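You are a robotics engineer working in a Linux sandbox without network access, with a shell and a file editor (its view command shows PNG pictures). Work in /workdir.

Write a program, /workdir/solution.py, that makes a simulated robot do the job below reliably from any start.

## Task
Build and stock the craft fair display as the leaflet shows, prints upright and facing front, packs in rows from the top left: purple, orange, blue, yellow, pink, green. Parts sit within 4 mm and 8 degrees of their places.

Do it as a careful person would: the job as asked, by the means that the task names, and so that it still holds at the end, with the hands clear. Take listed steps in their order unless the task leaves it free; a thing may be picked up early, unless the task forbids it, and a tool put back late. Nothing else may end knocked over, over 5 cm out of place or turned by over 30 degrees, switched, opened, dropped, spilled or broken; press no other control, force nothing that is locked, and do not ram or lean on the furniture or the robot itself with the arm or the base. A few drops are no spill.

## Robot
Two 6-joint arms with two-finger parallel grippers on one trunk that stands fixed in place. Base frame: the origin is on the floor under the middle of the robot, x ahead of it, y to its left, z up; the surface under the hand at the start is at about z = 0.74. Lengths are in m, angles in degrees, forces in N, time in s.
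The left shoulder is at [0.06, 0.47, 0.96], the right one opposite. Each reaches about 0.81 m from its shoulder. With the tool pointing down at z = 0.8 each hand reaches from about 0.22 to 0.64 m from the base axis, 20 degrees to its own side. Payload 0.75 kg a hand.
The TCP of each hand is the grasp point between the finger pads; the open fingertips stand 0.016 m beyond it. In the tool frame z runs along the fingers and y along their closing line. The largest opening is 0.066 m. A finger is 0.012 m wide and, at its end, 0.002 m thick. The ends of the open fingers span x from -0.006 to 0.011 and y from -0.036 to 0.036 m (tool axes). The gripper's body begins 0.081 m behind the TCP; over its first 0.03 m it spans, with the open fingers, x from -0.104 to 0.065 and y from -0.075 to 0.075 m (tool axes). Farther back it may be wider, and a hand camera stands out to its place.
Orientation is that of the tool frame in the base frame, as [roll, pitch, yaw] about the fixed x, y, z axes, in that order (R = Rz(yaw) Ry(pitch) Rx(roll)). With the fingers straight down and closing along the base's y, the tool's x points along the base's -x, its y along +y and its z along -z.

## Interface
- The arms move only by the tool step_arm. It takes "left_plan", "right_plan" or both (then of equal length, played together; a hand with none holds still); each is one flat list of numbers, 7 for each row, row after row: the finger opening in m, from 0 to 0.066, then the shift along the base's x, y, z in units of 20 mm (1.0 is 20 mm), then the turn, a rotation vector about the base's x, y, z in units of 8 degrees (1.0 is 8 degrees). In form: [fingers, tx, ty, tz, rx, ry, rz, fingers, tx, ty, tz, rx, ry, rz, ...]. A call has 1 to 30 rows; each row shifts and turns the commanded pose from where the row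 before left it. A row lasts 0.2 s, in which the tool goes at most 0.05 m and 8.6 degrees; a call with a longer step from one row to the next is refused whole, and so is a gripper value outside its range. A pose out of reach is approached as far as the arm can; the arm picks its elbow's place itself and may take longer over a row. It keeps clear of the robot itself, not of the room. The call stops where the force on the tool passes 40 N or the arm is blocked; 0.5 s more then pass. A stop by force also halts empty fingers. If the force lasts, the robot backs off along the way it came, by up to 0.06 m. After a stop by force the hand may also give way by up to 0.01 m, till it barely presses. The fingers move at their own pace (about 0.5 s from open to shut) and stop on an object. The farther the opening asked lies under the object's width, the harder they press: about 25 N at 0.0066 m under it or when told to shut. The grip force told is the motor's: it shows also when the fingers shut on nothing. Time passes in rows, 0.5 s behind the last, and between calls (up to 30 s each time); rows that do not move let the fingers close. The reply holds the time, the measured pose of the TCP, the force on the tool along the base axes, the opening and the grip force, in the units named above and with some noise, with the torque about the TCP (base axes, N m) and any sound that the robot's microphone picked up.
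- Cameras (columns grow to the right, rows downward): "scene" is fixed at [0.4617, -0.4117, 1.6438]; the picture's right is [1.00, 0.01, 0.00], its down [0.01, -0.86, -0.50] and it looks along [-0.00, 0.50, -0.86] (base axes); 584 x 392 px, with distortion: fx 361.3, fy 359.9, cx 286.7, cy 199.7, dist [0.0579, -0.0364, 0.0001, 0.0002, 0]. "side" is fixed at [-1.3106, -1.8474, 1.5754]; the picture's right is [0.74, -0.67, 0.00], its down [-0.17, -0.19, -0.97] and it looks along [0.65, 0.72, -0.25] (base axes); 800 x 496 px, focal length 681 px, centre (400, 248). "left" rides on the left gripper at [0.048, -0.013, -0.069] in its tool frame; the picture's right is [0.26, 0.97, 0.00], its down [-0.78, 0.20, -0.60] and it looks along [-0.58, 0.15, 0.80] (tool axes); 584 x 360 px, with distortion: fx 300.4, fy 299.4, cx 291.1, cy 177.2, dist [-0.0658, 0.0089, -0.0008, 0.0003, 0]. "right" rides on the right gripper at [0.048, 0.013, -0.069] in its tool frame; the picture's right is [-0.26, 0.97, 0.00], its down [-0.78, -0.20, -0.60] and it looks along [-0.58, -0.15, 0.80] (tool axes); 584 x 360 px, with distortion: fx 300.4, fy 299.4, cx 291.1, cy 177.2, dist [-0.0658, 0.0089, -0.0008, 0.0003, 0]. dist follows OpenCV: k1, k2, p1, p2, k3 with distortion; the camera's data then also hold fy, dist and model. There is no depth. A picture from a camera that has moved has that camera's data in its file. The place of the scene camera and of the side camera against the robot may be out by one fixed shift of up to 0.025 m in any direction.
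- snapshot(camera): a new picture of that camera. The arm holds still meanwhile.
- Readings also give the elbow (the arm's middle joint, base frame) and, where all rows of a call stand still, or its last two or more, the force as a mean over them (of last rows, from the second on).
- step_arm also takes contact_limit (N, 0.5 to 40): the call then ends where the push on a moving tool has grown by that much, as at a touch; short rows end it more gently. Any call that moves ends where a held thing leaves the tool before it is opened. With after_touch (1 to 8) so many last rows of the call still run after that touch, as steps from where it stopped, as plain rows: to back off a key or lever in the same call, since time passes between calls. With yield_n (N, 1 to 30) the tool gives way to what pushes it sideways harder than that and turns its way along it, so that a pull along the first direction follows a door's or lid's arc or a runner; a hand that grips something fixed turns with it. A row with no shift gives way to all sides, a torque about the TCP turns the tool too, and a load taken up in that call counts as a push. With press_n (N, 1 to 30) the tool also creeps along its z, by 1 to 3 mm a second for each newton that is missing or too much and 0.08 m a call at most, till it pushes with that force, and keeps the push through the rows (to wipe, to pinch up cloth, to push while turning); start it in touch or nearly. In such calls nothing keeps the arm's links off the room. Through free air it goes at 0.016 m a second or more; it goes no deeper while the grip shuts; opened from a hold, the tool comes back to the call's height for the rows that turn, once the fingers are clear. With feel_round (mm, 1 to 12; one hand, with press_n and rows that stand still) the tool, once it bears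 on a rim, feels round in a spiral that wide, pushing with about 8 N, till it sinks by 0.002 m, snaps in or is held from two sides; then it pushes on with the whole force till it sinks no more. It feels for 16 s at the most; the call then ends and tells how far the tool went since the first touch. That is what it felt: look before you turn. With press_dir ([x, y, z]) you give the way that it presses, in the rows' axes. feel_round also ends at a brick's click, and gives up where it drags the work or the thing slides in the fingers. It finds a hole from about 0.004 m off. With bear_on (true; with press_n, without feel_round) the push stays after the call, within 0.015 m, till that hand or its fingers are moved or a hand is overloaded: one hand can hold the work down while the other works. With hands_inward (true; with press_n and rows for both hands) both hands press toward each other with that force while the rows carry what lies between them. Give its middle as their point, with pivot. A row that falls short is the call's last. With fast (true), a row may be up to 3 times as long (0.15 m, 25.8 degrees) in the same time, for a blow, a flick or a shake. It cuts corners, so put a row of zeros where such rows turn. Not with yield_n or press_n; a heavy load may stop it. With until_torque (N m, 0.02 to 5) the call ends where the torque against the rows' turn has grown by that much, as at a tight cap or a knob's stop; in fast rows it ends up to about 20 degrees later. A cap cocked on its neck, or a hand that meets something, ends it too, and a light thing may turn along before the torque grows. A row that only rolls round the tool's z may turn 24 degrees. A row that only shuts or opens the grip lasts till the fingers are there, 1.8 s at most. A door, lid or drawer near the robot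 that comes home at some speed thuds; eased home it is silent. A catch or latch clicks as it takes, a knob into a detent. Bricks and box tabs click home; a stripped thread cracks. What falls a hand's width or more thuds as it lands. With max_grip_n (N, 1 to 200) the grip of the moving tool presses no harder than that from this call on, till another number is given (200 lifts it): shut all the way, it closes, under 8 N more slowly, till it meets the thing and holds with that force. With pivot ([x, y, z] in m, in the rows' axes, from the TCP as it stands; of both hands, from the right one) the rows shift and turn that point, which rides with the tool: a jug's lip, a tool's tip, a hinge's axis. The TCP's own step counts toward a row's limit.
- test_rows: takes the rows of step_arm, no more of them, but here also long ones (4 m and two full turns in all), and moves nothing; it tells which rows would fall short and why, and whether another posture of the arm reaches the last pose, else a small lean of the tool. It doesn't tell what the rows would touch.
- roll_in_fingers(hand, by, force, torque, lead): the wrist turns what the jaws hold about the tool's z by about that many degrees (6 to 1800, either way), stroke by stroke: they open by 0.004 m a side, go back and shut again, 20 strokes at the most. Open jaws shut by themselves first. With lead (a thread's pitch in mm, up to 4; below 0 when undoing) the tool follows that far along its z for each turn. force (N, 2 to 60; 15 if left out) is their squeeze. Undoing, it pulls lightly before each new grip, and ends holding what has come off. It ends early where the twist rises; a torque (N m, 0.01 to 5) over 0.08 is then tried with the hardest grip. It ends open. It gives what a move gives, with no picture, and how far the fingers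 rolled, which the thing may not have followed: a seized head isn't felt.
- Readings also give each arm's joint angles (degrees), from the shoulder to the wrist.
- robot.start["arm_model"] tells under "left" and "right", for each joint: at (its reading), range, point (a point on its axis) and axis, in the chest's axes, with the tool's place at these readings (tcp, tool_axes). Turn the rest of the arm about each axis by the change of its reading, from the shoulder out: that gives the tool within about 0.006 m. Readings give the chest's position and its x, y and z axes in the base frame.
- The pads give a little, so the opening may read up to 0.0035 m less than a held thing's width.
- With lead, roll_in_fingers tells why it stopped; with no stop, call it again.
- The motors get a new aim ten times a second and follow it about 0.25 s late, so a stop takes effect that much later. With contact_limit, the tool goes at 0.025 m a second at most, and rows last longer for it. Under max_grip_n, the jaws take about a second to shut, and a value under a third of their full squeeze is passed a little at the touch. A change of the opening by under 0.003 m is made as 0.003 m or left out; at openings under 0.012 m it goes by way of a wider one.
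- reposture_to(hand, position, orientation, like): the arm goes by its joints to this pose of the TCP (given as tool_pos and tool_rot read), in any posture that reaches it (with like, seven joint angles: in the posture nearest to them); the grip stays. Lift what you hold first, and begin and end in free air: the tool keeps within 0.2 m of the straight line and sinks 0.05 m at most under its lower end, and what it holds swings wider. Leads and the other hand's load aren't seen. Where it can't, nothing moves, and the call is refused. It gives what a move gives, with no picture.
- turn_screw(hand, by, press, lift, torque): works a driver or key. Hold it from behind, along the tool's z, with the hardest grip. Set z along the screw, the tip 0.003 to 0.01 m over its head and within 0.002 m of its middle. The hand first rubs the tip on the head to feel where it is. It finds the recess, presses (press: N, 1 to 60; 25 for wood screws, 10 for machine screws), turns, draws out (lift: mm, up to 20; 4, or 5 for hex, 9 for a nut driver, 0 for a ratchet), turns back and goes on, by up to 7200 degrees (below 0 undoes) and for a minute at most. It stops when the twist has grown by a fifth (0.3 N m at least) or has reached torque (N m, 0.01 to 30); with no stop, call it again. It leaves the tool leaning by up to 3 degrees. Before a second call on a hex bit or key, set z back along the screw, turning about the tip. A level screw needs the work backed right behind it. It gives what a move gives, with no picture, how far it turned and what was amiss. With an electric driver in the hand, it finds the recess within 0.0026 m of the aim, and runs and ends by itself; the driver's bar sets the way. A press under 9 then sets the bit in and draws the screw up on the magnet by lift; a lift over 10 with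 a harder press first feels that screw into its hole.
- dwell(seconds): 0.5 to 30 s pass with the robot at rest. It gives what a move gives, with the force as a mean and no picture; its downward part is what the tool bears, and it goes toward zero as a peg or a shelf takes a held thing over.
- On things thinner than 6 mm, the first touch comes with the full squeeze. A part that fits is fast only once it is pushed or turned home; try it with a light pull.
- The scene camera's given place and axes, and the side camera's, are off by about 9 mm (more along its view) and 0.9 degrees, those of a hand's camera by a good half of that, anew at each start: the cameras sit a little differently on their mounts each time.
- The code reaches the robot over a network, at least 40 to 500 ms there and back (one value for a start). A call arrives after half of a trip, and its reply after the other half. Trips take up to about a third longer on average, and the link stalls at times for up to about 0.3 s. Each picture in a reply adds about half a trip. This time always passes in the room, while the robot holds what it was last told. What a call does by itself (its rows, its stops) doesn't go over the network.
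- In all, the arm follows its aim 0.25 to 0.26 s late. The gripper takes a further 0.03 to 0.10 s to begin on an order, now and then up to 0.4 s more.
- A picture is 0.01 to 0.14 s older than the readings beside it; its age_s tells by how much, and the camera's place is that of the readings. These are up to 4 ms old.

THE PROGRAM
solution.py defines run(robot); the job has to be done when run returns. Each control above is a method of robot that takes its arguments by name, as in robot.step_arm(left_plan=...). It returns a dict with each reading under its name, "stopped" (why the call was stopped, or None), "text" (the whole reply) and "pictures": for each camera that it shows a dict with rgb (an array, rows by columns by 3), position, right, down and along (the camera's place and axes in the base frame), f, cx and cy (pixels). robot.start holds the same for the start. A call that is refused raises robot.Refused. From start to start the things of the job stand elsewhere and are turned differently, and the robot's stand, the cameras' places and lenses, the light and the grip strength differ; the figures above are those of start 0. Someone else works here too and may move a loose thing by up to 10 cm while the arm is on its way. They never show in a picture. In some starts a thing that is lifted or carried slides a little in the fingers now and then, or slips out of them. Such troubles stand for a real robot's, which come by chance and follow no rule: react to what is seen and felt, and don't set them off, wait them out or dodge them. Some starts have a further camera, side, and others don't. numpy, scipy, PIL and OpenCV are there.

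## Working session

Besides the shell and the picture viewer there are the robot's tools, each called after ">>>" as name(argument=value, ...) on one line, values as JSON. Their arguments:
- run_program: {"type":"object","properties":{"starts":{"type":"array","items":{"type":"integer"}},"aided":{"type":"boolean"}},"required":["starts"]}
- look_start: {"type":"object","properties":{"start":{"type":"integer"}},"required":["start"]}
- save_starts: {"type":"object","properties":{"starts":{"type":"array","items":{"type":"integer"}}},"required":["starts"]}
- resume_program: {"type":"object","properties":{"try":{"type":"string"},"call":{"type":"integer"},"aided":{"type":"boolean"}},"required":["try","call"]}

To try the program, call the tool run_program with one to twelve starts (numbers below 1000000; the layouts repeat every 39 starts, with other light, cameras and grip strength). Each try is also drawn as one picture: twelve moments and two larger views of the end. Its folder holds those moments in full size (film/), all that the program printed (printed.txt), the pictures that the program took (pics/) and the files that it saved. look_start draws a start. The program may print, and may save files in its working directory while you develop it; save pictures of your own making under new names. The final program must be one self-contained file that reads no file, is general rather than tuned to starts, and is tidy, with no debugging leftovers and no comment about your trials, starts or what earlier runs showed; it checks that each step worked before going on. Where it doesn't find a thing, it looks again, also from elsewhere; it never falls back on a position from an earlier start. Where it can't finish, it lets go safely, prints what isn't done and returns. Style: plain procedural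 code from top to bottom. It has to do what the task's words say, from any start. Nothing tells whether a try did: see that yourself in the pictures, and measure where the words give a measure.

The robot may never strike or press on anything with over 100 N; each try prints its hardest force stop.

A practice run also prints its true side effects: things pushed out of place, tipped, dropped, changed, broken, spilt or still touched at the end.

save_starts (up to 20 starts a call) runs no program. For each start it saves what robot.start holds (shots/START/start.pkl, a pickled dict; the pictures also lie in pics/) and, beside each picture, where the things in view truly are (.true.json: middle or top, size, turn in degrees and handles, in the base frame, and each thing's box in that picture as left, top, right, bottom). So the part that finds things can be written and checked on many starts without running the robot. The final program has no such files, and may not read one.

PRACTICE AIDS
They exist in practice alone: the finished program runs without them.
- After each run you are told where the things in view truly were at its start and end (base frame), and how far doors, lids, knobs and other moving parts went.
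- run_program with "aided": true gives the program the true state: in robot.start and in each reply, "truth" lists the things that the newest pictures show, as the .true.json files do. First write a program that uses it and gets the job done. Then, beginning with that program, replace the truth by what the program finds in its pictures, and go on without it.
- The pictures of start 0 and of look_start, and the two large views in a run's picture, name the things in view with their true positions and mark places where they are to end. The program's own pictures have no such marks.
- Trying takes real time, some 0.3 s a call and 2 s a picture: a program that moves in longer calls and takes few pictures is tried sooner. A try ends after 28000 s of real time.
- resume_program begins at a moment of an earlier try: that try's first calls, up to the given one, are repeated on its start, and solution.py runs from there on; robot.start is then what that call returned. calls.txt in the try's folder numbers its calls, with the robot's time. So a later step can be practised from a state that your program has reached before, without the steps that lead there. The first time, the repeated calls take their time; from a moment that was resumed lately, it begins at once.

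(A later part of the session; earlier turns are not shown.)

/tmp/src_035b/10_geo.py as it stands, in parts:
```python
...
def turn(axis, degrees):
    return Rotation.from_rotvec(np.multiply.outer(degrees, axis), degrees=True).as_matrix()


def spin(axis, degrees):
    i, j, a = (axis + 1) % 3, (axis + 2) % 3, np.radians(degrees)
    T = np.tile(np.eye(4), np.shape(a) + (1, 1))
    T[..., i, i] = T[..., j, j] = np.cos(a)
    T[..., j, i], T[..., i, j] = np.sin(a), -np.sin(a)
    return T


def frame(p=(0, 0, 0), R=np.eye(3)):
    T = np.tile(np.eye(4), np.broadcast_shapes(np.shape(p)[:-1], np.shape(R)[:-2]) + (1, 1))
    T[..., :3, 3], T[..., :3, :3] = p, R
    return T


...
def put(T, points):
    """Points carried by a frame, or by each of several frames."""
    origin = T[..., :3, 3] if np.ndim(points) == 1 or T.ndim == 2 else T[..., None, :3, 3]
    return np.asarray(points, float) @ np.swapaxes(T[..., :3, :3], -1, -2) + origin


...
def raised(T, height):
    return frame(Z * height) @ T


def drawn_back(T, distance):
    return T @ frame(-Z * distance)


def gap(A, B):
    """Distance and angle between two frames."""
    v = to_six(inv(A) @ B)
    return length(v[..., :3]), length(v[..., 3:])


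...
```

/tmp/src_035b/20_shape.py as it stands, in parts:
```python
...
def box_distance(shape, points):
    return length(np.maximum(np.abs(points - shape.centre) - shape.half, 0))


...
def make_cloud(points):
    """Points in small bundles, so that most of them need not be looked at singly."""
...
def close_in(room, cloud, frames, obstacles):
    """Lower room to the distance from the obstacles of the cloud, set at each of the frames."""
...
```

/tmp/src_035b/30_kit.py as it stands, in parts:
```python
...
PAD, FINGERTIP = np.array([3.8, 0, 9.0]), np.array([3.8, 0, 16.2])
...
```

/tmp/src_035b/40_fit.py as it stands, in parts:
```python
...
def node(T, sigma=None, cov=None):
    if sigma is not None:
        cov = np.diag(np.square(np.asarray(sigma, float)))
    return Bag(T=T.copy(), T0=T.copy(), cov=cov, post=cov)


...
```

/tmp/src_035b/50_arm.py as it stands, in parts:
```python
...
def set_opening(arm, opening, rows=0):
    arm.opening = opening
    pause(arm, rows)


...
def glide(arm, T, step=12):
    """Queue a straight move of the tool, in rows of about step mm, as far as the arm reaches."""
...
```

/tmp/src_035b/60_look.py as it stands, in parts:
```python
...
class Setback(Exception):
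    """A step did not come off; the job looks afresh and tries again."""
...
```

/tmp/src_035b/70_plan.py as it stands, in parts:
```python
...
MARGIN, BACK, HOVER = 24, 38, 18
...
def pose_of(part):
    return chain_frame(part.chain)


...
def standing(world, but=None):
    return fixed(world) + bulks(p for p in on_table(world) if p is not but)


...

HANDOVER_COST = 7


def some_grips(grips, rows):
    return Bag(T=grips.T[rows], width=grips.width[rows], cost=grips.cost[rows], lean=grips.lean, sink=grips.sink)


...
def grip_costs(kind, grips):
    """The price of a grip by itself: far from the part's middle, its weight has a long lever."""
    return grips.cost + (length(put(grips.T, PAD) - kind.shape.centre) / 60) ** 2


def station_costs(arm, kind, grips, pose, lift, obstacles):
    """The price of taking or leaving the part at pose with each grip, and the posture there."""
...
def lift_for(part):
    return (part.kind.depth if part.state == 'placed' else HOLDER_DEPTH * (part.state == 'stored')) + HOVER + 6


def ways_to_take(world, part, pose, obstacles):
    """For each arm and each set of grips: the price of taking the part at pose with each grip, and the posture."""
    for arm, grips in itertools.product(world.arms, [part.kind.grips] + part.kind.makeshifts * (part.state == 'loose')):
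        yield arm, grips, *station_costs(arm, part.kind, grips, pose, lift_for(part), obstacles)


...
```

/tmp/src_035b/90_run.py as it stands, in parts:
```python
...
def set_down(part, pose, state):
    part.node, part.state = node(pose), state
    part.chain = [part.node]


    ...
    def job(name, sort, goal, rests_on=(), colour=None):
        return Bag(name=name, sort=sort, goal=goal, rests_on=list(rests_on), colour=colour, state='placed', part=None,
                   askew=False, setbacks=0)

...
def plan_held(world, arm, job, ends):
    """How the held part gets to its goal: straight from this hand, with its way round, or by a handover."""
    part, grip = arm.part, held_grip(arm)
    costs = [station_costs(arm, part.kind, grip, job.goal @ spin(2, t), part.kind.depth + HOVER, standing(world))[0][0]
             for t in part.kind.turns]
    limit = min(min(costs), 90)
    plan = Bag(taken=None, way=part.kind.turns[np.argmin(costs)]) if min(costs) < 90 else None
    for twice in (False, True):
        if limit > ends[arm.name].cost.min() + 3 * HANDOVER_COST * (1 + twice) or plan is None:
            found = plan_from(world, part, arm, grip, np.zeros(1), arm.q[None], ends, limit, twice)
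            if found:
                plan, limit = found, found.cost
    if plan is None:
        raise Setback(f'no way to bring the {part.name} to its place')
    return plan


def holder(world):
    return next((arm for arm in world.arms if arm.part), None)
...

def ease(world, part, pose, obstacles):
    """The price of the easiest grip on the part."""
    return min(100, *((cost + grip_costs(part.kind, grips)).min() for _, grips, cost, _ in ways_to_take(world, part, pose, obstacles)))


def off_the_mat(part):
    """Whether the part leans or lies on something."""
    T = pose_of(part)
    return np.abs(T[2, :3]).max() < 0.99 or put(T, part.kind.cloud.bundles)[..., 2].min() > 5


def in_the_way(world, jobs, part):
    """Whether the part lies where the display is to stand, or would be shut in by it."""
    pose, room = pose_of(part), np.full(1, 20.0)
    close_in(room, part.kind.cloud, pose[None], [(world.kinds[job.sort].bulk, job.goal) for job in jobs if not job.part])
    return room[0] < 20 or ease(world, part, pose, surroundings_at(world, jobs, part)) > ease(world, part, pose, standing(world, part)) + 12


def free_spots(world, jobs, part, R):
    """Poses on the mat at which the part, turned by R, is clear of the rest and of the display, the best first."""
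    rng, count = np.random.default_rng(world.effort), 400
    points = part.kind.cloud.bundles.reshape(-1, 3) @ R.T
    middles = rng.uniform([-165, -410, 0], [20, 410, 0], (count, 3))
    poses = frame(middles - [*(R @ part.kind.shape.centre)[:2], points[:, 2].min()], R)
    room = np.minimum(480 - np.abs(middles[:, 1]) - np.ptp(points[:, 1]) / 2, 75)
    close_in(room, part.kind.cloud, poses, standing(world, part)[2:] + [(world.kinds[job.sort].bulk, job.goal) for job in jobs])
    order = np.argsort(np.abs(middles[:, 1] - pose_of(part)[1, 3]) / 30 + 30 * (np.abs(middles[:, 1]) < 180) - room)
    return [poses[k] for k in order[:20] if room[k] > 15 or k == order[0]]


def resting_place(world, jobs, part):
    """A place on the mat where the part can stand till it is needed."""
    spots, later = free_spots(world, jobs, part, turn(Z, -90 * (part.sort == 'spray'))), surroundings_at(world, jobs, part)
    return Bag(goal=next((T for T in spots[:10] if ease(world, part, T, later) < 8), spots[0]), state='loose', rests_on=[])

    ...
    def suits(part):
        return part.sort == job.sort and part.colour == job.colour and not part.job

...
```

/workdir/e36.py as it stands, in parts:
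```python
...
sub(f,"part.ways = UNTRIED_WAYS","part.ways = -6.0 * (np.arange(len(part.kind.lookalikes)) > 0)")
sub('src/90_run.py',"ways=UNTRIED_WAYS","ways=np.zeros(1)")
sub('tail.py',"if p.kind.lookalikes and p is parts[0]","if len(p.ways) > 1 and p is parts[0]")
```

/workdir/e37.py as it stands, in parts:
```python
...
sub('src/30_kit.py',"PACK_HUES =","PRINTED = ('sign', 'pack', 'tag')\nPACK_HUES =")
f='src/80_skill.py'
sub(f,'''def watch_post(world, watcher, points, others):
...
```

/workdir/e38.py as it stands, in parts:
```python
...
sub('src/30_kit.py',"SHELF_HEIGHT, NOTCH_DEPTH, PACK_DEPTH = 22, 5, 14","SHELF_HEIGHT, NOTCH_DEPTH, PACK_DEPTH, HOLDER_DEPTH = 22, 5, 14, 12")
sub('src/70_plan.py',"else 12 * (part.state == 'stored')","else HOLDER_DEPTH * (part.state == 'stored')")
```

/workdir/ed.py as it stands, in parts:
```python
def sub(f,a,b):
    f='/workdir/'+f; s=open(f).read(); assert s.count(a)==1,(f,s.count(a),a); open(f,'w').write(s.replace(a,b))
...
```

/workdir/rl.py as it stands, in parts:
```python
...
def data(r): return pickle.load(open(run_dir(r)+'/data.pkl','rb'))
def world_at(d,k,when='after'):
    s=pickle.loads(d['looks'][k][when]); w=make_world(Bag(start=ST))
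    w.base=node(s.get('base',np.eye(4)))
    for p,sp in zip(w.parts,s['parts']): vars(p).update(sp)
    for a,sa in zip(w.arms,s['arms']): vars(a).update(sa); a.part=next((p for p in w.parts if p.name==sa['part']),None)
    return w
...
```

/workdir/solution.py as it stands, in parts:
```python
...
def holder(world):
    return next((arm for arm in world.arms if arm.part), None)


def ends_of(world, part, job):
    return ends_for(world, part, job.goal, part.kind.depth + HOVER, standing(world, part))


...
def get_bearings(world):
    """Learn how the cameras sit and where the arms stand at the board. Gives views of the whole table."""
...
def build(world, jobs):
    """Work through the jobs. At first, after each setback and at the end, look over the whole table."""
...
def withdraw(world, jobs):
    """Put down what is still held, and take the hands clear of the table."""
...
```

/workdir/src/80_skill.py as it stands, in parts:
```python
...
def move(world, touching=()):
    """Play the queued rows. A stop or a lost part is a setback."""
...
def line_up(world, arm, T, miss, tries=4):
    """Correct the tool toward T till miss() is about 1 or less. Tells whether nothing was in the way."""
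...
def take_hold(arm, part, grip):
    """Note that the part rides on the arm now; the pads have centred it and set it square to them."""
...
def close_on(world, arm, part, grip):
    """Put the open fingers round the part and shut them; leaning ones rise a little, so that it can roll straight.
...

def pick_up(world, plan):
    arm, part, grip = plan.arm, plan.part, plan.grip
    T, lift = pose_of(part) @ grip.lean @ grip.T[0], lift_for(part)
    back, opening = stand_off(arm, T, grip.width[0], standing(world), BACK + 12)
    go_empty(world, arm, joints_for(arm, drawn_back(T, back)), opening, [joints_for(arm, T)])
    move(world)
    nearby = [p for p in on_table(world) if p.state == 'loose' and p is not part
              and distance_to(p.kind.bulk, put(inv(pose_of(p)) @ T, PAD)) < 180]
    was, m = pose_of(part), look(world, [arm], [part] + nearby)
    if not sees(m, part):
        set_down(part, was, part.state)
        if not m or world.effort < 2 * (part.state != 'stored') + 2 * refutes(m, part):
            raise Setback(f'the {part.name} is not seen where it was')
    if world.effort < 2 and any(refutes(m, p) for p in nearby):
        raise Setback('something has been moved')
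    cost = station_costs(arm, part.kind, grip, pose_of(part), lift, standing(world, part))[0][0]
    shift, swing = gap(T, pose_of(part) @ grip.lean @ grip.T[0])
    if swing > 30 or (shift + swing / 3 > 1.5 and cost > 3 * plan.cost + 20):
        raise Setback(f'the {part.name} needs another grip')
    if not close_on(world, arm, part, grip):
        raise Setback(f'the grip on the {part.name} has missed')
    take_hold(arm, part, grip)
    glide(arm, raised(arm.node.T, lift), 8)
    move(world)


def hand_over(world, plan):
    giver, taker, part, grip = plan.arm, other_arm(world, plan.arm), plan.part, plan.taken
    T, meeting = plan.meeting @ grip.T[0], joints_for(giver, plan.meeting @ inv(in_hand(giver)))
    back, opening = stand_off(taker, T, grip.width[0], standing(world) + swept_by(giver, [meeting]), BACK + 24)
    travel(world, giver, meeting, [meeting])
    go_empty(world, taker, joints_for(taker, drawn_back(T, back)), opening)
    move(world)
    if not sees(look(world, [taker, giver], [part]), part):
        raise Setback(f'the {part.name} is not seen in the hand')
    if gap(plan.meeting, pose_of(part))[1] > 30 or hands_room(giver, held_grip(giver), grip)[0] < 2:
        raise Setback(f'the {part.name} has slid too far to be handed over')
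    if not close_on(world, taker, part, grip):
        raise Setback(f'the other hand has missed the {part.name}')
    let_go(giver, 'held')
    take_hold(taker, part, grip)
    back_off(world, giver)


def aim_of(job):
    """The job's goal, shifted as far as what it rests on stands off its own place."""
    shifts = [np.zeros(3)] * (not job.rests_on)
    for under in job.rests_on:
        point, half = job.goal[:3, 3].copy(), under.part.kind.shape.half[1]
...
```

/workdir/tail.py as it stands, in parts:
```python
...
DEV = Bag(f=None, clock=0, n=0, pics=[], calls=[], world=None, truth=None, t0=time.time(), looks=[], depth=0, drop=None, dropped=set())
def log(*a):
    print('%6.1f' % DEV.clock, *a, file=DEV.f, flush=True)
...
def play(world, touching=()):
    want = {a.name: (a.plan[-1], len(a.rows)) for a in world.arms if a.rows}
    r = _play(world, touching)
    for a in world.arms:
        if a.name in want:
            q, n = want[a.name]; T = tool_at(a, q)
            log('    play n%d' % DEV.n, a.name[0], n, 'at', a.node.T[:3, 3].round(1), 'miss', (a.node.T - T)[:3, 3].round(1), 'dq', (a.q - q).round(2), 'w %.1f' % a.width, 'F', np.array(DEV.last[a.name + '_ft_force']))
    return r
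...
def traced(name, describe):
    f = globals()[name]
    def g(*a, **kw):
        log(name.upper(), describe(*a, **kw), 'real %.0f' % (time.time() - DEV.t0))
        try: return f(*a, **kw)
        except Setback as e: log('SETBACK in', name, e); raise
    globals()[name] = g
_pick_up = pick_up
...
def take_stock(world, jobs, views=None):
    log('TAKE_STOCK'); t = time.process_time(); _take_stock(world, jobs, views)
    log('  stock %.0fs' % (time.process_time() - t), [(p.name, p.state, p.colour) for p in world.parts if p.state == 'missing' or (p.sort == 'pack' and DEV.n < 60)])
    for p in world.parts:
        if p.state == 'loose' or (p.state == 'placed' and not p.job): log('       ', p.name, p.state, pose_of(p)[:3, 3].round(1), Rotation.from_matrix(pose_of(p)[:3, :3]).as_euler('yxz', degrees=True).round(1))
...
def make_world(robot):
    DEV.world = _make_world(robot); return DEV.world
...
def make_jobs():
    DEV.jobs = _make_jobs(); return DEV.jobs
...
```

```bash
cd /workdir && cat runs/036_start168/printed.txt; grep -n "DO_JOB\|SETBACK\|STOPPED" runs/036_start168/log.txt | cut -c1-150; grep -A14 "DO_JOB sign" runs/036_start168/log.txt | cut -c1-200; sed -n '126,140p' runs/035_start168/calls.txt
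```

```text
enough
sim 310 s, real 680 s, cpu 80 s, from 12:32:42, calls 167, done 6
26:  27.5 DO_JOB left side real 93
63: 106.4 DO_JOB right side real 261
89: 140.1 DO_JOB bottom shelf real 329
129: 190.4 DO_JOB middle shelf real 407
162: 229.9 DO_JOB top shelf real 481
198: 274.8 DO_JOB sign real 617
230: 309.5 DO_JOB purple pack real 680
 274.8 DO_JOB sign real 617
 274.8 PICK_UP sign left cost 3.6 lean0 sink0 w4 p[ 0  0 40] a[ 0.   -0.71 -0.71] c[ 0.   -0.71  0.71] real 618
 281.8     play n147 l 19 at [ 87.2 372.1  99.1] miss [2.3 0.7 1.1] dq [-0.06  0.02 -0.31  0.12 -0.21  0.02] w 66.0 F [1.1 0.3 2.8]
 281.8   look#28 n148 0.2s known 1.00/222 l [ 0.   0.   0.1 -0.1  0.1 -0. ]
 281.8        sign stored 0.98/89 at [ 85.  309.9   2.    0.1   0.    0. ] moved [-0.  -0.1 -0.   0.1  0.   0. ]
 284.8     play n149 l 6 at [ 84.9 336.5  64.5] miss [-0.  -1.5 -0.2] dq [ 0.22 -0.07  0.08 -0.12 -0.22  0.22] w 16.0 F [-3.6 -0.9  2. ]
 286.4     play n150 l 4 at [ 84.4 319.4  46.2] miss [-0.6  0.5  0.5] dq [-0.1  -0.07  0.11  0.09  0.17 -0.33] w 16.0 F [1.2 0.4 2.8]
 287.8     play n151 l 2 at [ 84.3 319.3  45.8] miss [-0.1 -0.1 -0.4] dq [-0.02  0.08 -0.    0.11  0.03 -0.04] w 3.0 F [-0.4  0.4  3.5]
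 289.7     play n152 l 5 at [ 83.3 319.3  79.8] miss [-0.9 -0.1 -1.9] dq [-0.07  0.19  0.19  0.26  0.01 -0.16] w 3.0 F [ 7.4  0.5 -4.9]
 289.7 PUT_IN left lean0 sink0 w4 p[ 0  0 40] a[ 0.   -0.71 -0.7 ] c[ 0.   -0.7   0.71] to [ 60.   0. 128.] real 637
 293.9     play n153 l 16 at [ 59.9   9.1 238.4] miss [-0.6 -0.2  0.7] dq [ 0.18 -0.55  0.75 -0.46 -0.6   0.13] w 3.0 F [-9.9  5.  -1.6]
 293.9     play n153 r 5 at [-24.4 -95.3 211.6] miss [ 1.  -0.5  2.1] dq [-0.05 -0.19  0.06  0.3  -0.07 -0.31] w 66.0 F [ 5.7  3.8 -3.8]
 293.9   look#29 n155 1.1s known 0.98/704 r [ 0.1 -0.2  0.3 -0.  -0.1 -0.1] l [ 0.2 -0.3 -0.3 -0.1 -0.   0. ]
 293.9        sign held 0.93/174 at [ 60.6   0.7 195.1   0.4  -0.4   0.3] moved [ 0.4  0.9  0.4  0.1 -0.  -0.1] slip [-0.3 -0.1 -0.2  0.1 -0.3  0.1]
 293.9        side 1 placed 0.85/68 at [ 0.8 85.   2.8 -0.  -0.2  0.2] moved [-0.1  0.  -0.1 -0.1  0.1  0.3]
126 230.1 s step_arm
127 231.7 s step_arm
128 231.9 s snapshot
129 234.1 s step_arm
130 235.8 s step_arm
131 236.8 s step_arm
132 238.2 s step_arm
133 239.9 s step_arm
134 245.3 s step_arm
135 245.5 s snapshot
136 245.7 s snapshot
137 248.7 s step_arm
138 250.1 s step_arm
139 251.4 s step_arm
140 253.0 s step_arm
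```

```bash
cd /workdir && sed -n 1,94p src/60_look.py; cat g15.py | head -40; cat g9.py | head -30
```

```text
# ---------------------------------------------------------------- looking

DOUBT = {'stored': [0.6, 0.6, 0.3, 1.5, 1.5, 0.8], 'placed': [1, 1, 0.8, 2, 2, 1], 'loose': [3, 3, 1.5, 2, 2, 2.5],
         'held': [4, 0.8, 4, 1.5, 4, 1.5]}


class Setback(Exception):
    """A step did not come off; the job looks afresh and tries again."""


def on_table(world):
    return [p for p in world.parts if p.state in ('stored', 'loose', 'placed')]


def finger_items(chain, width):
    return [item(finger_shape(k), chain + [node(frame(Y * k * width / 2))], 'finger') for k in (-1, 1)]


def table_items(world, chain=()):
    return ([item(shape, [*chain, world.base] if name == 'base' else chain, name) for name, shape in world.fixtures.items()]
            + [item(p.kind.shape, [*chain, *p.chain], p.name, p.state == 'loose' and p.sort not in ('sign', 'spray'))
               for p in on_table(world)])


def arm_items(world, looking=None):
    items = []
    for arm in world.arms:
        items += finger_items([arm.node], arm.width)
        items += [item(shape, [node(F)], 'arm') for shape, F in zip(link_shapes(), arm_frames(arm, arm.q))]
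        if arm is not looking:
            items.append(item(palm_shape(arm.side), [arm.node], 'arm'))
        if arm.part:
            items.append(item(arm.part.kind.shape, arm.part.chain, arm.part.name))
    return items


def frozen(view, items):
    """The view with its camera, and these items, held as they are now."""
    return Bag(rgb=view.rgb, lens=view.lens, chain=[node(chain_frame(view.chain))],
               arms=[item(it.shape, [node(chain_frame(it.chain))], 'arm') for it in items])


def known_names(world):
    return set(world.fixtures) | {p.name for p in world.parts if p.state in ('stored', 'placed')}


def doubt(n, sigma, level=False):
    """Give a node a fresh prior about where it is now; with level, sigma is along the board's axes."""
    axes = carry_over(frame(R=n.T[:3, :3])) if level else np.eye(6)
    n.T0, n.cov = n.T, axes @ np.diag(np.square(sigma)) @ axes.T


def doubt_part(part):
    """Give a part a fresh prior; a loose one that lies nearly level is likely to lie quite level."""
    doubt(part.node, DOUBT[part.state], level=part.state != 'held')
    T = part.node.T
    up = T[:3, np.abs(T[2, :3]).argmax()]
    tilt = np.cross(up * np.sign(up[2]), Z)
    if part.state == 'loose' and length(tilt) < 0.2:
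        part.node.T0 = T @ from_six(np.r_[0, 0, 0, np.degrees(tilt @ T[:3, :3])])


def share_found(m, names, faint=False):
    """The share of the named things' visible edge that the pictures bear out, and how much of it is visible."""
    rows = np.isin(m.name, list(names)) & (~m.faint | faint) if m else np.zeros(0, bool)
    return (m.found[rows].mean() if rows.any() else 0), rows.sum()


def evidence(m, part):
    """How much more of the part's edge is borne out than would be by chance."""
    return (m.found - np.where(m.faint, 0.35, 0.5) * part.kind.clarity)[m.name == part.name].sum() if m else -np.inf


def sees(m, part, least=0.6):
    share, amount = share_found(m, [part.name])
    whole_share, whole_amount = share_found(m, [part.name], True)
    least *= part.kind.clarity
    return (share > least and amount >= 12) or (whole_share > least and whole_amount >= 40 + 3 * amount)


def refutes(m, part):
    share, amount = share_found(m, [part.name])
    return share < (0.45 if part.state == 'loose' else 0.35) * part.kind.clarity and amount >= 25


def hand_view(world, arm):
    picture = world.robot.snapshot(camera=arm.name)['pictures'][arm.name]
    camera = read_camera(picture)
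    arm.stated_mounts.append(to_six(inv(arm.reading) @ camera))
    take_pose(arm, camera @ inv(from_six(np.median(arm.stated_mounts, 0))))
    arm.plan = [arm.q]
    return make_view(picture, [arm.node, arm.mount])

exec(open('st.py').read())
np.set_printoptions(precision=1,suppress=True,linewidth=200)
d=data('034_start147')
for k in range(len(d['looks'])):
    w=world_at(d,k)
    if sum(p.state=='placed' for p in w.parts)==5: break
jobs=jobs_for(w); job=next(j for j in jobs if not j.part); p=next(p for p in w.parts if p.name=='sign')
pose=frame((114,316,9.7))@spin(1,114.8)@frame((0,0,-32)); set_down(p,pose,'loose'); print(job.name,put(pose,np.array([[0,0,0],[0,0,64.]])))
g=p.kind.makeshifts[0]; arm=w.arms[0]; T=pose@g.T; q=joints_for(arm,T); obs=standing(w,p)
room=np.full(len(T),14.); close_in(room,hand_shape(arm.side,66).cloud,T,obs)
c,_=station_costs(arm,p.kind,g,pose,lift_for(p),obs)
for i in np.argsort(-q[:,2])[:400]:
    if T[i,2,2]<0 and q[i,2]>12: print(put(g.T[i],PAD),T[i,:3,2].round(2),q[i],'room %.1f'%room[i],c[i])
exec(open('st.py').read())
def relook(d,k):
    L=d['looks'][k]; w=world_at(d,k,'before'); it=iter(L['pics'])
    global hand_view
    def hv(world,arm):
        v=pic_view(d,next(it),world); take_pose(arm,arm.shoulder@links(arm.side,v.q)[-1]); return Bag(rgb=v.rgb,lens=v.lens,chain=[arm.node,arm.mount],items=[])
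    hand_view=hv
    arms=[w.arms[n=='right'] for n in L['arms']]; parts=[next(p for p in w.parts if p.name==n) for n in L['parts']]
    m=look(w,arms,parts)
    for p in parts: print(k,p.name,p.state,'%.2f/%d'%share_found(m,[p.name]),sees(m,p),refutes(m,p),to_six(pose_of(p)).round(1))
if __name__=='__main__':
    d=data('030_start129')
    for k in (29,33,38,42,47): relook(d,k)
    views=views_of(d,range(34,38)); w=world_at(d,33,'before'); w.arms=world_at(d,37).arms; jobs=jobs_for(w)
    review(w,jobs,views); print([(p.name,p.state,to_six(pose_of(p)).round(1)) for p in w.parts if p.sort=='shelf'])
    p=w.parts[8]; survey(w,views); find_anywhere(w,views,p); print(p.state,to_six(pose_of(p)).round(1))
```

```bash
cd /workdir && cat src/10_geo.py | grep -n "^def " -A2 | grep -v "^--" | cut -c1-130 | head -70; grep -n -A14 "^def make_cloud\|^def box_distance\|^def distance_to" src/20_shape.py | cut -c1-140; cat build.py
```

```text
24:def length(v):
25-    return np.linalg.norm(v, axis=-1)
26-
28:def unit(v):
29-    v = np.asarray(v, float)
30-    return v / (length(v)[..., None] + 1e-12)
33:def turn(axis, degrees):
34-    return Rotation.from_rotvec(np.multiply.outer(degrees, axis), degrees=True).as_matrix()
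35-
37:def spin(axis, degrees):
38-    i, j, a = (axis + 1) % 3, (axis + 2) % 3, np.radians(degrees)
39-    T = np.tile(np.eye(4), np.shape(a) + (1, 1))
45:def frame(p=(0, 0, 0), R=np.eye(3)):
46-    T = np.tile(np.eye(4), np.broadcast_shapes(np.shape(p)[:-1], np.shape(R)[:-2]) + (1, 1))
47-    T[..., :3, 3], T[..., :3, :3] = p, R
51:def inv(T):
52-    R = np.swapaxes(T[..., :3, :3], -1, -2)
53-    return frame(-(R @ T[..., :3, 3:])[..., 0], R)
56:def put(T, points):
57-    """Points carried by a frame, or by each of several frames."""
58-    origin = T[..., :3, 3] if np.ndim(points) == 1 or T.ndim == 2 else T[..., None, :3, 3]
62:def from_six(v):
63-    """A shift in mm and a rotation vector in degrees, as a frame."""
64-    v = np.asarray(v, float)
68:def to_six(T):
69-    return np.concatenate([T[..., :3, 3], Rotation.from_matrix(T[..., :3, :3]).as_rotvec(degrees=True)], -1)
70-
72:def raised(T, height):
73-    return frame(Z * height) @ T
74-
76:def drawn_back(T, distance):
77-    return T @ frame(-Z * distance)
78-
80:def gap(A, B):
81-    """Distance and angle between two frames."""
82-    v = to_six(inv(A) @ B)
86:def carry_over(T):
87-    """The matrix that gives a small motion of a frame as the motion of the frame T that rides on it."""
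88-    R = T[:3, :3].T
118:def distance_to(shape, points):
119-    """Signed distance of points from a shape; near its corners it comes out a little short."""
120-    heights = shape.planes[..., :3].reshape(-1, 3) @ points.reshape(-1, 3).T.astype(np.float32)
121-    heights = heights.reshape(*shape.planes.shape[:2], -1) + shape.planes[..., 3:]
122-    return heights.max(1).min(0).reshape(points.shape[:-1])
123-
124-
125:def box_distance(shape, points):
126-    return length(np.maximum(np.abs(points - shape.centre) - shape.half, 0))
127-
128-
129-def skin(solids, spacing):
130-    """Points all over the solids, those on corners and edges preferred."""
131-    rims, faces = [], []
132-    for solid in solids:
133-        for triangle in solid[ConvexHull(solid).simplices]:
134-            n = int(1.5 * length(triangle - np.roll(triangle, 1, 0)).max() / spacing) + 1
135-            i, j = np.triu_indices(n + 1)
136-            weights = np.c_[i, j - i, n - j] / n
137-            rims.append(weights[weights.min(1) == 0] @ triangle)
138-            faces.append(weights @ triangle)
139-    points = np.vstack(list(solids) + rims + faces)
--
144:def make_cloud(points):
145-    """Points in small bundles, so that most of them need not be looked at singly."""
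146-    groups = [points]
147-    while len(groups[0]) > 24:
148-        groups = [half for g in groups for half in np.array_split(g[np.argsort(g[:, np.ptp(g, axis=0).argmax()])], 2)]
149-    bundles = np.array([np.resize(g, (max(map(len, groups)), 3)) for g in groups])
150-    centres, centre = (bundles.min(1) + bundles.max(1)) / 2, (points.min(0) + points.max(0)) / 2
151-    return Bag(bundles=bundles, centres=centres, radii=length(bundles - centres[:, None]).max(1),
152-               centre=centre, radius=length(points - centre).max())
153-
154-
155-def close_in(room, cloud, frames, obstacles):
156-    """Lower room to the distance from the obstacles of the cloud, set at each of the frames."""
157-    middles = put(frames, cloud.centre)
158-    for shape, T in obstacles:
import sys,glob
s=''.join(open(f).read() for f in sorted(glob.glob('/workdir/src/*.py')))
if len(sys.argv)>1:
    s+=open('/workdir/tail.py').read()+'JOB_LIMIT = 99\nDROPS = lambda seed, k: False\n'+'\n'.join(sys.argv[2:])+'\n'
open('/workdir/solution.py','w').write(s); compile(s,'solution.py','exec'); print(len(s.split('\n')),'lines')
```

```bash
cd /workdir && cp -r src /tmp/src_040a && cat > /tmp/e2.py <<'E'
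exec(open('/workdir/ed.py').read())
sub('src/80_skill.py','''def pick_up(world, plan):
    arm, part, grip = plan.arm, plan.part, plan.grip
    T, lift = pose_of(part) @ grip.lean @ grip.T[0], lift_for(part)
''','''def come_near(world, plan):
    """Bring the hand to a stand before the part, and check from there that the planned grip still suits."""
    arm, part, grip = plan.arm, plan.part, plan.grip
    T, lift = pose_of(part) @ grip.lean @ grip.T[0], lift_for(part)
''')
sub('src/80_skill.py','''        raise Setback(f'the {part.name} needs another grip')
    if not close_on(world, arm, part, grip):
        raise Setback(f'the grip on the {part.name} has missed')
    take_hold(arm, part, grip)
    glide(arm, raised(arm.node.T, lift), 8)
    move(world)
''','''        raise Setback(f'the {part.name} needs another grip')


def pick_up(world, plan):
    arm, part, lift = plan.arm, plan.part, lift_for(plan.part)
    come_near(world, plan)
    if not close_on(world, arm, part, plan.grip):
        raise Setback(f'the grip on the {part.name} has missed')
    take_hold(arm, part, plan.grip)
    glide(arm, raised(arm.node.T, lift), 8)
    move(world)


def slide(world, plan):
    """Press the shut fingertips on the part, and slide it along by the planned shift."""
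    arm, part = plan.arm, plan.part
    come_near(world, plan)
    pose, T = pose_of(part), plan.grip.T[0]
    set_opening(arm, 0, 1)
    glide(arm, pose @ T)
    move(world)
    if line_up(world, arm, pose @ T, lambda: gap(pose @ T, arm.node.T)[0] / 2):
        down = -(POISE + PRESS) * plan.up
        for shift, step in [(down, 4), (down + plan.shift, 6), (plan.shift, 4)]:
            glide(arm, pose @ frame(shift) @ T, step)
        move(world, [arm])
        set_down(part, pose @ frame(plan.shift), 'loose')
    glide(arm, drawn_back(arm.node.T, BACK))
    move(world)
''')
open('src/70_plan.py','a').write('''

def ease(world, part, pose, obstacles):
    """The price of the easiest grip on the part."""
    return min(100, *((cost + grip_costs(part.kind, grips)).min() for _, grips, cost, _ in ways_to_take(world, part, pose, obstacles)))


def plan_slide(world, part):
    """How a lying part that offers no grip can be slid to where it does, as a plan; None if it can't."""
    pose, shape, points, obstacles = pose_of(part), part.kind.shape, part.kind.cloud.bundles.reshape(-1, 3), standing(world, part)
    axis = np.abs(pose[2, :3]).argmax()
    up = np.eye(3)[axis] * np.sign(pose[2, axis])
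    core, options = make_cloud(shape.centre + (points - shape.centre) * np.maximum(1 - 3 / shape.half, 0) + 2 * up), []
    for way in turn(up, np.arange(0, 360, 30.0)) @ np.roll(up, 1):
        shifts, room = np.outer(np.arange(31) * 8.0, way), np.ones(31)
        poses = pose @ frame(shifts)
        close_in(room, core, poses[1:], obstacles)
        astray = box_distance(world.fixtures['mat'], put(poses, shape.centre) * [1, 1, 0] - Z)
        options += [(ease(world, part, poses[k], obstacles) + astray[k] + k / 3, shifts[:k + 1])
                    for k in (2, 4, 7, 11, 16, 23, 30) if room[:k + 1].min() > 0]
    R = Rotation.random(2000, np.random.default_rng(world.effort)).as_matrix()
    R = R[R[:, :, 2] @ up < -0.65]
    spot = points.mean(0) + up * ((shape.centre - points.mean(0)) @ up + shape.half[axis] + POISE)
    presses = Bag(T=frame(spot, R) @ frame(-FINGERTIP), width=np.zeros(len(R), int), cost=10 + 10 * R[:, :, 2] @ up,
                  lean=np.eye(4), sink=0)
    for price, shifts in sorted(options, key=lambda option: option[0])[:12]:
        stops = pose @ frame(np.linspace(shifts[0], shifts[-1], 2 + len(shifts) // 5))
        costs = presses.cost + np.max([[station_costs(arm, part.kind, presses, T, HOVER, obstacles)[0] for arm in world.arms]
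                                       for T in stops], 0)
        a, k = np.unravel_index(costs.argmin(), costs.shape)
        if price < 100 and costs[a, k] < 60 and shape.half[axis] < 20:
            return Bag(cost=costs[a, k], part=part, arm=world.arms[a], grip=some_grips(presses, [k]), up=up, shift=shifts[-1])
    return None
''')
sub('src/70_plan.py','        close_in(room, core, poses[1:], obstacles)\n','        close_in(room, core, poses, obstacles)\n')
sub('src/70_plan.py','if room[:k + 1].min() > 0]','if room[1:k + 1].min() > 0]')
sub('src/70_plan.py','HANDOVER_COST = 7\n','HANDOVER_COST = 7\nPOISE, PRESS = 7, 5\n')
sub('src/90_run.py','''def ease(world, part, pose, obstacles):
    """The price of the easiest grip on the part."""
    return min(100, *((cost + grip_costs(part.kind, grips)).min() for _, grips, cost, _ in ways_to_take(world, part, pose, obstacles)))


''','')
sub('src/90_run.py','''        if plan is None:
            raise Setback('no way to take the part')
''','''        if plan is None:
            plan = plan_slide(world, parts[job.setbacks % len(parts)]) if job.setbacks else None
            if plan:
                slide(world, plan)
            raise Setback(f'the {plan.part.name} had to be slid to where it can be taken' if plan else 'no way to take the part')
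''')
E
python /tmp/e2.py; cat > g22.py <<'E'
exec(open('st.py').read())
import time
np.set_printoptions(precision=1,suppress=True,linewidth=200)
d=data('034_start147')
for k in range(len(d['looks'])):
    w=world_at(d,k)
    if sum(p.state=='placed' for p in w.parts)==5: break
print('shoulder',w.arms[0].base[:3,3])
def case(name,pose):
    w=world_at(d,k); p=next(p for p in w.parts if p.name==name); set_down(p,pose,'loose'); t=time.time()
    e=ease(w,p,pose,standing(w,p)); pl=plan_slide(w,p)
    print(name,put(pose,p.kind.shape.centre),'ease',e,'%.0fs'%(time.time()-t), pl and (pl.arm.name,round(pl.cost,1),pose[:3,:3]@pl.shift,(pose@pl.grip.T[0])[:3,2].round(2),ease(w,p,pose@frame(pl.shift),standing(w,p))))
E=lambda p,e: frame(p,Rotation.from_euler('yxz',e,degrees=True).as_matrix())
case('sign',frame((114,316,9.7))@spin(1,114.8)@frame((0,0,-32)))
case('sign',E((115.8,170.1,3.5),(99.3,0,0)))
case('sign',E((87,29.2,2.2),(90,0,-1)))
case('pack 6',E((-4.6,-302.7,2.2),(-90,0,179)))
case('sign',E((98,310,2.2),(90,0,0)))
E
OMP_NUM_THREADS=1 python g22.py
```

```text
shoulder [-434.2  413.1  210.7]
sign [114.  316.    9.7] ease 100 4s ('left', np.float64(2.6), array([-50.8,   0. ,  23.5]), array([-0.1, -0.1, -1. ]), np.float64(2.449390528864844))
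sign [147.4 170.1  -1.7] ease 100 2s None
sign [119.   28.6   2.2] ease 100 2s None
pack 6 [  26.4 -303.2    2.2] ease 100 1s ('right', np.float64(1.8), array([ -0.3, -16. ,   0. ]), array([-0. ,  0.1, -1. ]), np.float64(3.944129470586437))
sign [130.  310.    2.2] ease 100 1s ('left', np.float64(2.0), array([ 0., 88.,  0.]), array([ 0.1, -0. , -1. ]), np.float64(6.487486971921379))
```

```bash
cd /workdir && cat > tail2.py <<'E'

# ================================================================ DROP HARNESS
traced('slide', lambda w, p: '%s %s cost %.1f shift %s tool %s' % (p.part.name, p.arm.name, p.cost, (pose_of(p.part)[:3, :3] @ p.shift).round(), (pose_of(p.part) @ p.grip.T[0])[:3, 2].round(2)))
_plan_pick = plan_pick
def plan_pick(world, parts, ends, limit=90):
    if getattr(DEV, 'force', 0) and any(p.state == 'loose' for p in parts): return None
    return _plan_pick(world, parts, ends, limit)
_slide = slide
def slide(world, plan):
    DEV.force = 0; DEV.slid = getattr(DEV, 'slid', 0) + 1; return _slide(world, plan)
def _run(robot):
    world, jobs = make_world(robot), make_jobs()
    take_stock(world, jobs, get_bearings(world))
    for sort in SORTS(DEV.seed):
        parts = [p for p in world.parts if p.sort == sort and p.state == 'stored']
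        if not parts or holder(world): continue
        part = parts[DEV.rng.integers(len(parts))]
        real = [j for j in jobs if j.sort == sort and j.colour == part.colour]; real = real[DEV.rng.integers(len(real))]
        if sort == 'side': part.colour = 'x%d' % DEV.n
        try:
            world.effort = 0
            plan = plan_pick(world, [part], ends_of(world, part, real)); _pick_up(world, plan); arm = plan.arm
            up = DEV.rng.uniform(0, 80); glide(arm, frame(np.r_[DEV.rng.normal(size=2) * up / 10, up]) @ arm.node.T, 20)
            for row in arm.rows[-1:]: row[0] = min(arm.grip_width + 8, 66) / 1000
            set_opening(arm, min(arm.grip_width + 8, 66), 3); play(world, [arm]); set_opening(arm, 0, 2); log('DROPPED', part.name, 'from', up); move(world)
        except Setback as e: log('  ', e)
        job = Bag(name=real.name, sort=sort, goal=part.home.goal, rests_on=[], colour=part.colour, state='placed', part=None, askew=False, setbacks=1)
        DEV.force, DEV.slid, t = FORCE, 0, DEV.clock
        globals()['do_job'] = _do_job
        build(world, [job])
        print('==', part.name, 'OK' if job.part else 'FAILED', 'setbacks', job.setbacks, 'slid', DEV.slid, '%.0f s' % (DEV.clock - t), part.state)
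        log('RESULT', part.name, bool(job.part))
        if not job.part:
            withdraw(world, [job]); part.seen = False
E
cat > build2.py <<'E'
import sys,glob
s=''.join(open(f).read() for f in sorted(glob.glob('/workdir/src/*.py')))
s+=open('/workdir/tail.py').read()+'JOB_LIMIT = 99\nDROPS = lambda seed, k: False\nFORCE = 0\n'+open('/workdir/tail2.py').read()+'\n'.join(sys.argv[1:])+'\n'
open('/workdir/solution.py','w').write(s); compile(s,'solution.py','exec'); print(len(s.split('\n')),'lines')
E
python build2.py 'SORTS=lambda seed:["pack","sign"]' 'FORCE=1'
```

```text
2708 lines
```

>>> run_program(starts=[168,147])

```text
start 168: the program ran to its end; ended at 193 s after 58 calls; force stops 0; side effects: none; picture: runs/040_start168/film.png
truly, at the start (base frame, m): stepped side middle [0.511, -0.149, 0.831], turned -90.0 degrees; stepped side middle [0.511, -0.197, 0.831], turned -90.0 degrees; slotted shelf middle [0.544, 0.398, 0.759], turned -89.0 degrees; slotted shelf middle [0.435, 0.368, 0.759], turned -90.0 degrees; slotted shelf middle [0.333, 0.372, 0.759], turned -85.0 degrees; navy sign middle [0.58, 0.366, 0.782], turned -90.0 degrees; pink sticker pack middle [0.57, -0.259, 0.781], turned -90.0 degrees; green sticker pack middle [0.38, -0.337, 0.781], turned -90.0 degrees; blue sticker pack middle [0.57, -0.337, 0.781], turned -90.0 degrees; yellow sticker pack middle [0.475, -0.259, 0.781], turned -90.0 degrees; purple sticker pack middle [0.38, -0.259, 0.781], turned -90.0 degrees; orange sticker pack middle [0.475, -0.337, 0.781], turned -90.0 degrees; price tag middle [0.365, 0.186, 0.78], turned -90.0 degrees; purple tester spray middle [0.317, -0.329, 0.799], turned 50.0 degrees; display base middle [0.495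, 0.056, 0.755], turned -90.0 degrees; display board middle [0.465, 0.056, 0.752], turned -90.0 degrees
truly, at the end (base frame, m): stepped side middle [0.511, -0.149, 0.831], turned -90.0 degrees; stepped side middle [0.511, -0.197, 0.831], turned -90.0 degrees; slotted shelf middle [0.544, 0.398, 0.759], turned -89.0 degrees; slotted shelf middle [0.435, 0.368, 0.759], turned -90.0 degrees; slotted shelf middle [0.333, 0.372, 0.759], turned -85.0 degrees; navy sign middle [0.58, 0.366, 0.782], turned -90.0 degrees; pink sticker pack middle [0.57, -0.259, 0.781], turned -90.0 degrees; green sticker pack middle [0.38, -0.337, 0.781], turned -90.0 degrees; blue sticker pack middle [0.57, -0.337, 0.781], turned -90.0 degrees; yellow sticker pack middle [0.475, -0.259, 0.781], turned -90.0 degrees; purple sticker pack middle [0.38, -0.259, 0.781], turned -90.0 degrees; orange sticker pack middle [0.442, -0.342, 0.758], turned -89.0 degrees; price tag middle [0.365, 0.186, 0.78], turned -90.0 degrees; purple tester spray middle [0.317, -0.329, 0.799], turned 50.0 degrees; folded blue t-shirt middle [0.83, -0.314, 0.771], turned -89.0 degrees; folded pink t-shirt middle [0.84, -0.31, 0.75], turned -91.0 degrees
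run(Spy(robot))
         ~~~~^^^^^^^^^^^^
  File "solution.py", line 2701, in _run
    build(world, [job])
    ~~~~~^^^^^^^^^^^^^^
  File "solution.py", line 2516, in build
    do_job(world, jobs, job)
    ~~~~~~^^^^^^^^^^^^^^^^^^
  File "solution.py", line 2334, in do_job
    elif job.setbacks < 3 and clear_the_way(world, jobs, job):
                              ~~~~~~~~~~~~~^^^^^^^^^^^^^^^^^^
  File "solution.py", line 2314, in clear_the_way
    if part.state == 'loose' and not part.home and part.sort != job.sort and in_the_way(world, jobs, part):
                                                                             ~~~~~~~~~~^^^^^^^^^^^^^^^^^^^
  File "solution.py", line 2283, in in_the_way
    return room[0] < 20 or ease(world, part, pose, surroundings_at(world, jobs, part)) > ease(world, part, pose, standing(world, part)) + 12
                                                   ~~~~~~~~~~~~~~~^^^^^^^^^^^^^^^^^^^
  File "solution.py", line 2268, in surroundings_at
    earlier = jobs[:max(k for k, job in enumerate(jobs) if job.sort == part.sort)]
                    ~~~^^^^^^^^^^^^^^^^^^^^^^^^^^^^^^^^^^^^^^^^^^^^^^^^^^^^^^^^^^
ValueError: max() iterable argument is empty

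sim 193 s, real 396 s, cpu 135 s, from 13:06:42, calls 58, done 0

start 147: the program ran to its end; ended at 126 s after 49 calls; force stops 0; side effects: none; picture: runs/040_start147/film.png
truly, at the start (base frame, m): stepped side middle [0.511, -0.149, 0.831], turned -90.0 degrees; stepped side middle [0.511, -0.197, 0.831], turned -90.0 degrees; slotted shelf middle [0.493, 0.35, 0.759], turned -98.0 degrees; slotted shelf middle [0.435, 0.368, 0.759], turned -90.0 degrees; slotted shelf middle [0.326, 0.2, 0.759], turned 89.0 degrees; navy sign middle [0.58, 0.366, 0.782], turned -90.0 degrees; pink sticker pack middle [0.57, -0.259, 0.781], turned -90.0 degrees; green sticker pack middle [0.38, -0.337, 0.781], turned -90.0 degrees; blue sticker pack middle [0.57, -0.337, 0.781], turned -90.0 degrees; yellow sticker pack middle [0.475, -0.259, 0.781], turned -90.0 degrees; purple sticker pack middle [0.38, -0.259, 0.781], turned -90.0 degrees; orange sticker pack middle [0.475, -0.337, 0.781], turned -90.0 degrees; price tag middle [0.365, 0.186, 0.78], turned -90.0 degrees; purple tester spray middle [0.327, -0.068, 0.799], turned 20.0 degrees; display board middle [0.465, 0.056, 0.752], turned -90.0 degrees; display base middle [0.495, 0.056, 0.755], turned -90.0 degrees
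truly, at the end (base frame, m): stepped side middle [0.511, -0.149, 0.831], turned -90.0 degrees; stepped side middle [0.511, -0.197, 0.831], turned -90.0 degrees; slotted shelf middle [0.493, 0.35, 0.759], turned -98.0 degrees; slotted shelf middle [0.435, 0.368, 0.759], turned -90.0 degrees; slotted shelf middle [0.326, 0.2, 0.759], turned 89.0 degrees; navy sign middle [0.58, 0.366, 0.782], turned -90.0 degrees; pink sticker pack middle [0.57, -0.259, 0.781], turned -90.0 degrees; green sticker pack middle [0.414, -0.34, 0.758], turned -90.0 degrees; blue sticker pack middle [0.57, -0.337, 0.781], turned -90.0 degrees; yellow sticker pack middle [0.475, -0.259, 0.781], turned -90.0 degrees; purple sticker pack middle [0.38, -0.259, 0.781], turned -90.0 degrees; orange sticker pack middle [0.475, -0.337, 0.781], turned -90.0 degrees; price tag middle [0.365, 0.186, 0.78], turned -90.0 degrees; purple tester spray middle [0.327, -0.068, 0.799], turned 20.0 degrees
run(Spy(robot))
         ~~~~^^^^^^^^^^^^
  File "solution.py", line 2701, in _run
    build(world, [job])
    ~~~~~^^^^^^^^^^^^^^
  File "solution.py", line 2516, in build
    do_job(world, jobs, job)
    ~~~~~~^^^^^^^^^^^^^^^^^^
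  File "solution.py", line 2334, in do_job
    elif job.setbacks < 3 and clear_the_way(world, jobs, job):
                              ~~~~~~~~~~~~~^^^^^^^^^^^^^^^^^^
  File "solution.py", line 2314, in clear_the_way
    if part.state == 'loose' and not part.home and part.sort != job.sort and in_the_way(world, jobs, part):
                                                                             ~~~~~~~~~~^^^^^^^^^^^^^^^^^^^
  File "solution.py", line 2283, in in_the_way
    return room[0] < 20 or ease(world, part, pose, surroundings_at(world, jobs, part)) > ease(world, part, pose, standing(world, part)) + 12
                                                   ~~~~~~~~~~~~~~~^^^^^^^^^^^^^^^^^^^
  File "solution.py", line 2268, in surroundings_at
    earlier = jobs[:max(k for k, job in enumerate(jobs) if job.sort == part.sort)]
                    ~~~^^^^^^^^^^^^^^^^^^^^^^^^^^^^^^^^^^^^^^^^^^^^^^^^^^^^^^^^^^
ValueError: max() iterable argument is empty

sim 125 s, real 237 s, cpu 72 s, from 13:06:40, calls 49, done 0
```

```bash
cd /workdir && echo "def clear_the_way(world, jobs, job): return False" >> tail2.py && python build2.py 'SORTS=lambda seed:["pack","sign"]' 'FORCE=1'; grep -A12 "DROPPED" runs/040_start168/log.txt | cut -c1-170 | head -8;  grep -A4 "  stock" runs/040_start1*/log.txt | grep "stock\|pack" | cut -c1-150
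```

```text
2709 lines
  72.7 DROPPED pack 4 from 12.764727140399899
  74.2     play n27 r 2 at [ -17.8 -389.9  110.2] miss [ 0.2 -0.   0.5] dq [-0.   -0.05 -0.03 -0.02  0.03 -0.01] w 0.0 F [ 3.2  0.6 -4.1]
  74.2    the pack 4 has slipped out
  74.2 GET_CLEAR  real 143
  74.2 TAKE_STOCK
  78.4     play n28 l 15 at [-118.   321.7  289.4] miss [ 2.   1.3 -3.9] dq [-0.2   0.63  0.14  0.11 -0.36 -0.68] w 66.0 F [-1.3 -0.3  0. ]
  78.4     play n28 r 15 at [-113.8 -440.9  256.6] miss [-2.2 -2.2 -0.9] dq [-0.48 -0.24  0.42 -0.31  0.12 -0.14] w 65.8 F [ 1.8  0.  -1.9]
  78.4   look#8 n29 0.2s known 0.90/316 l [-0.   0.2  0.1 -0.  -0.   0. ]
runs/040_start147/log.txt:  30.4   stock 33s [('pack 1', 'stored', 'purple'), ('pack 2', 'stored', 'green'), ('pack 3', 'stored', 'yellow'), ('pack 4'
runs/040_start147/log.txt: 125.0   stock 29s [('pack 1', 'stored', 'purple'), ('pack 2', 'loose', 'green'), ('pack 3', 'stored', 'yellow'), ('pack 4',
runs/040_start147/log.txt- 125.0         pack 2 loose [-110.4 -396.2   17.7] [104.7   0.    0.3]
runs/040_start168/log.txt:  26.8   stock 33s [('pack 1', 'stored', 'purple'), ('pack 2', 'stored', 'green'), ('pack 3', 'stored', 'yellow'), ('pack 4'
runs/040_start168/log.txt: 192.8   stock 91s [('pack 1', 'stored', 'purple'), ('pack 2', 'stored', 'green'), ('pack 3', 'stored', 'yellow'), ('pack 4'
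```

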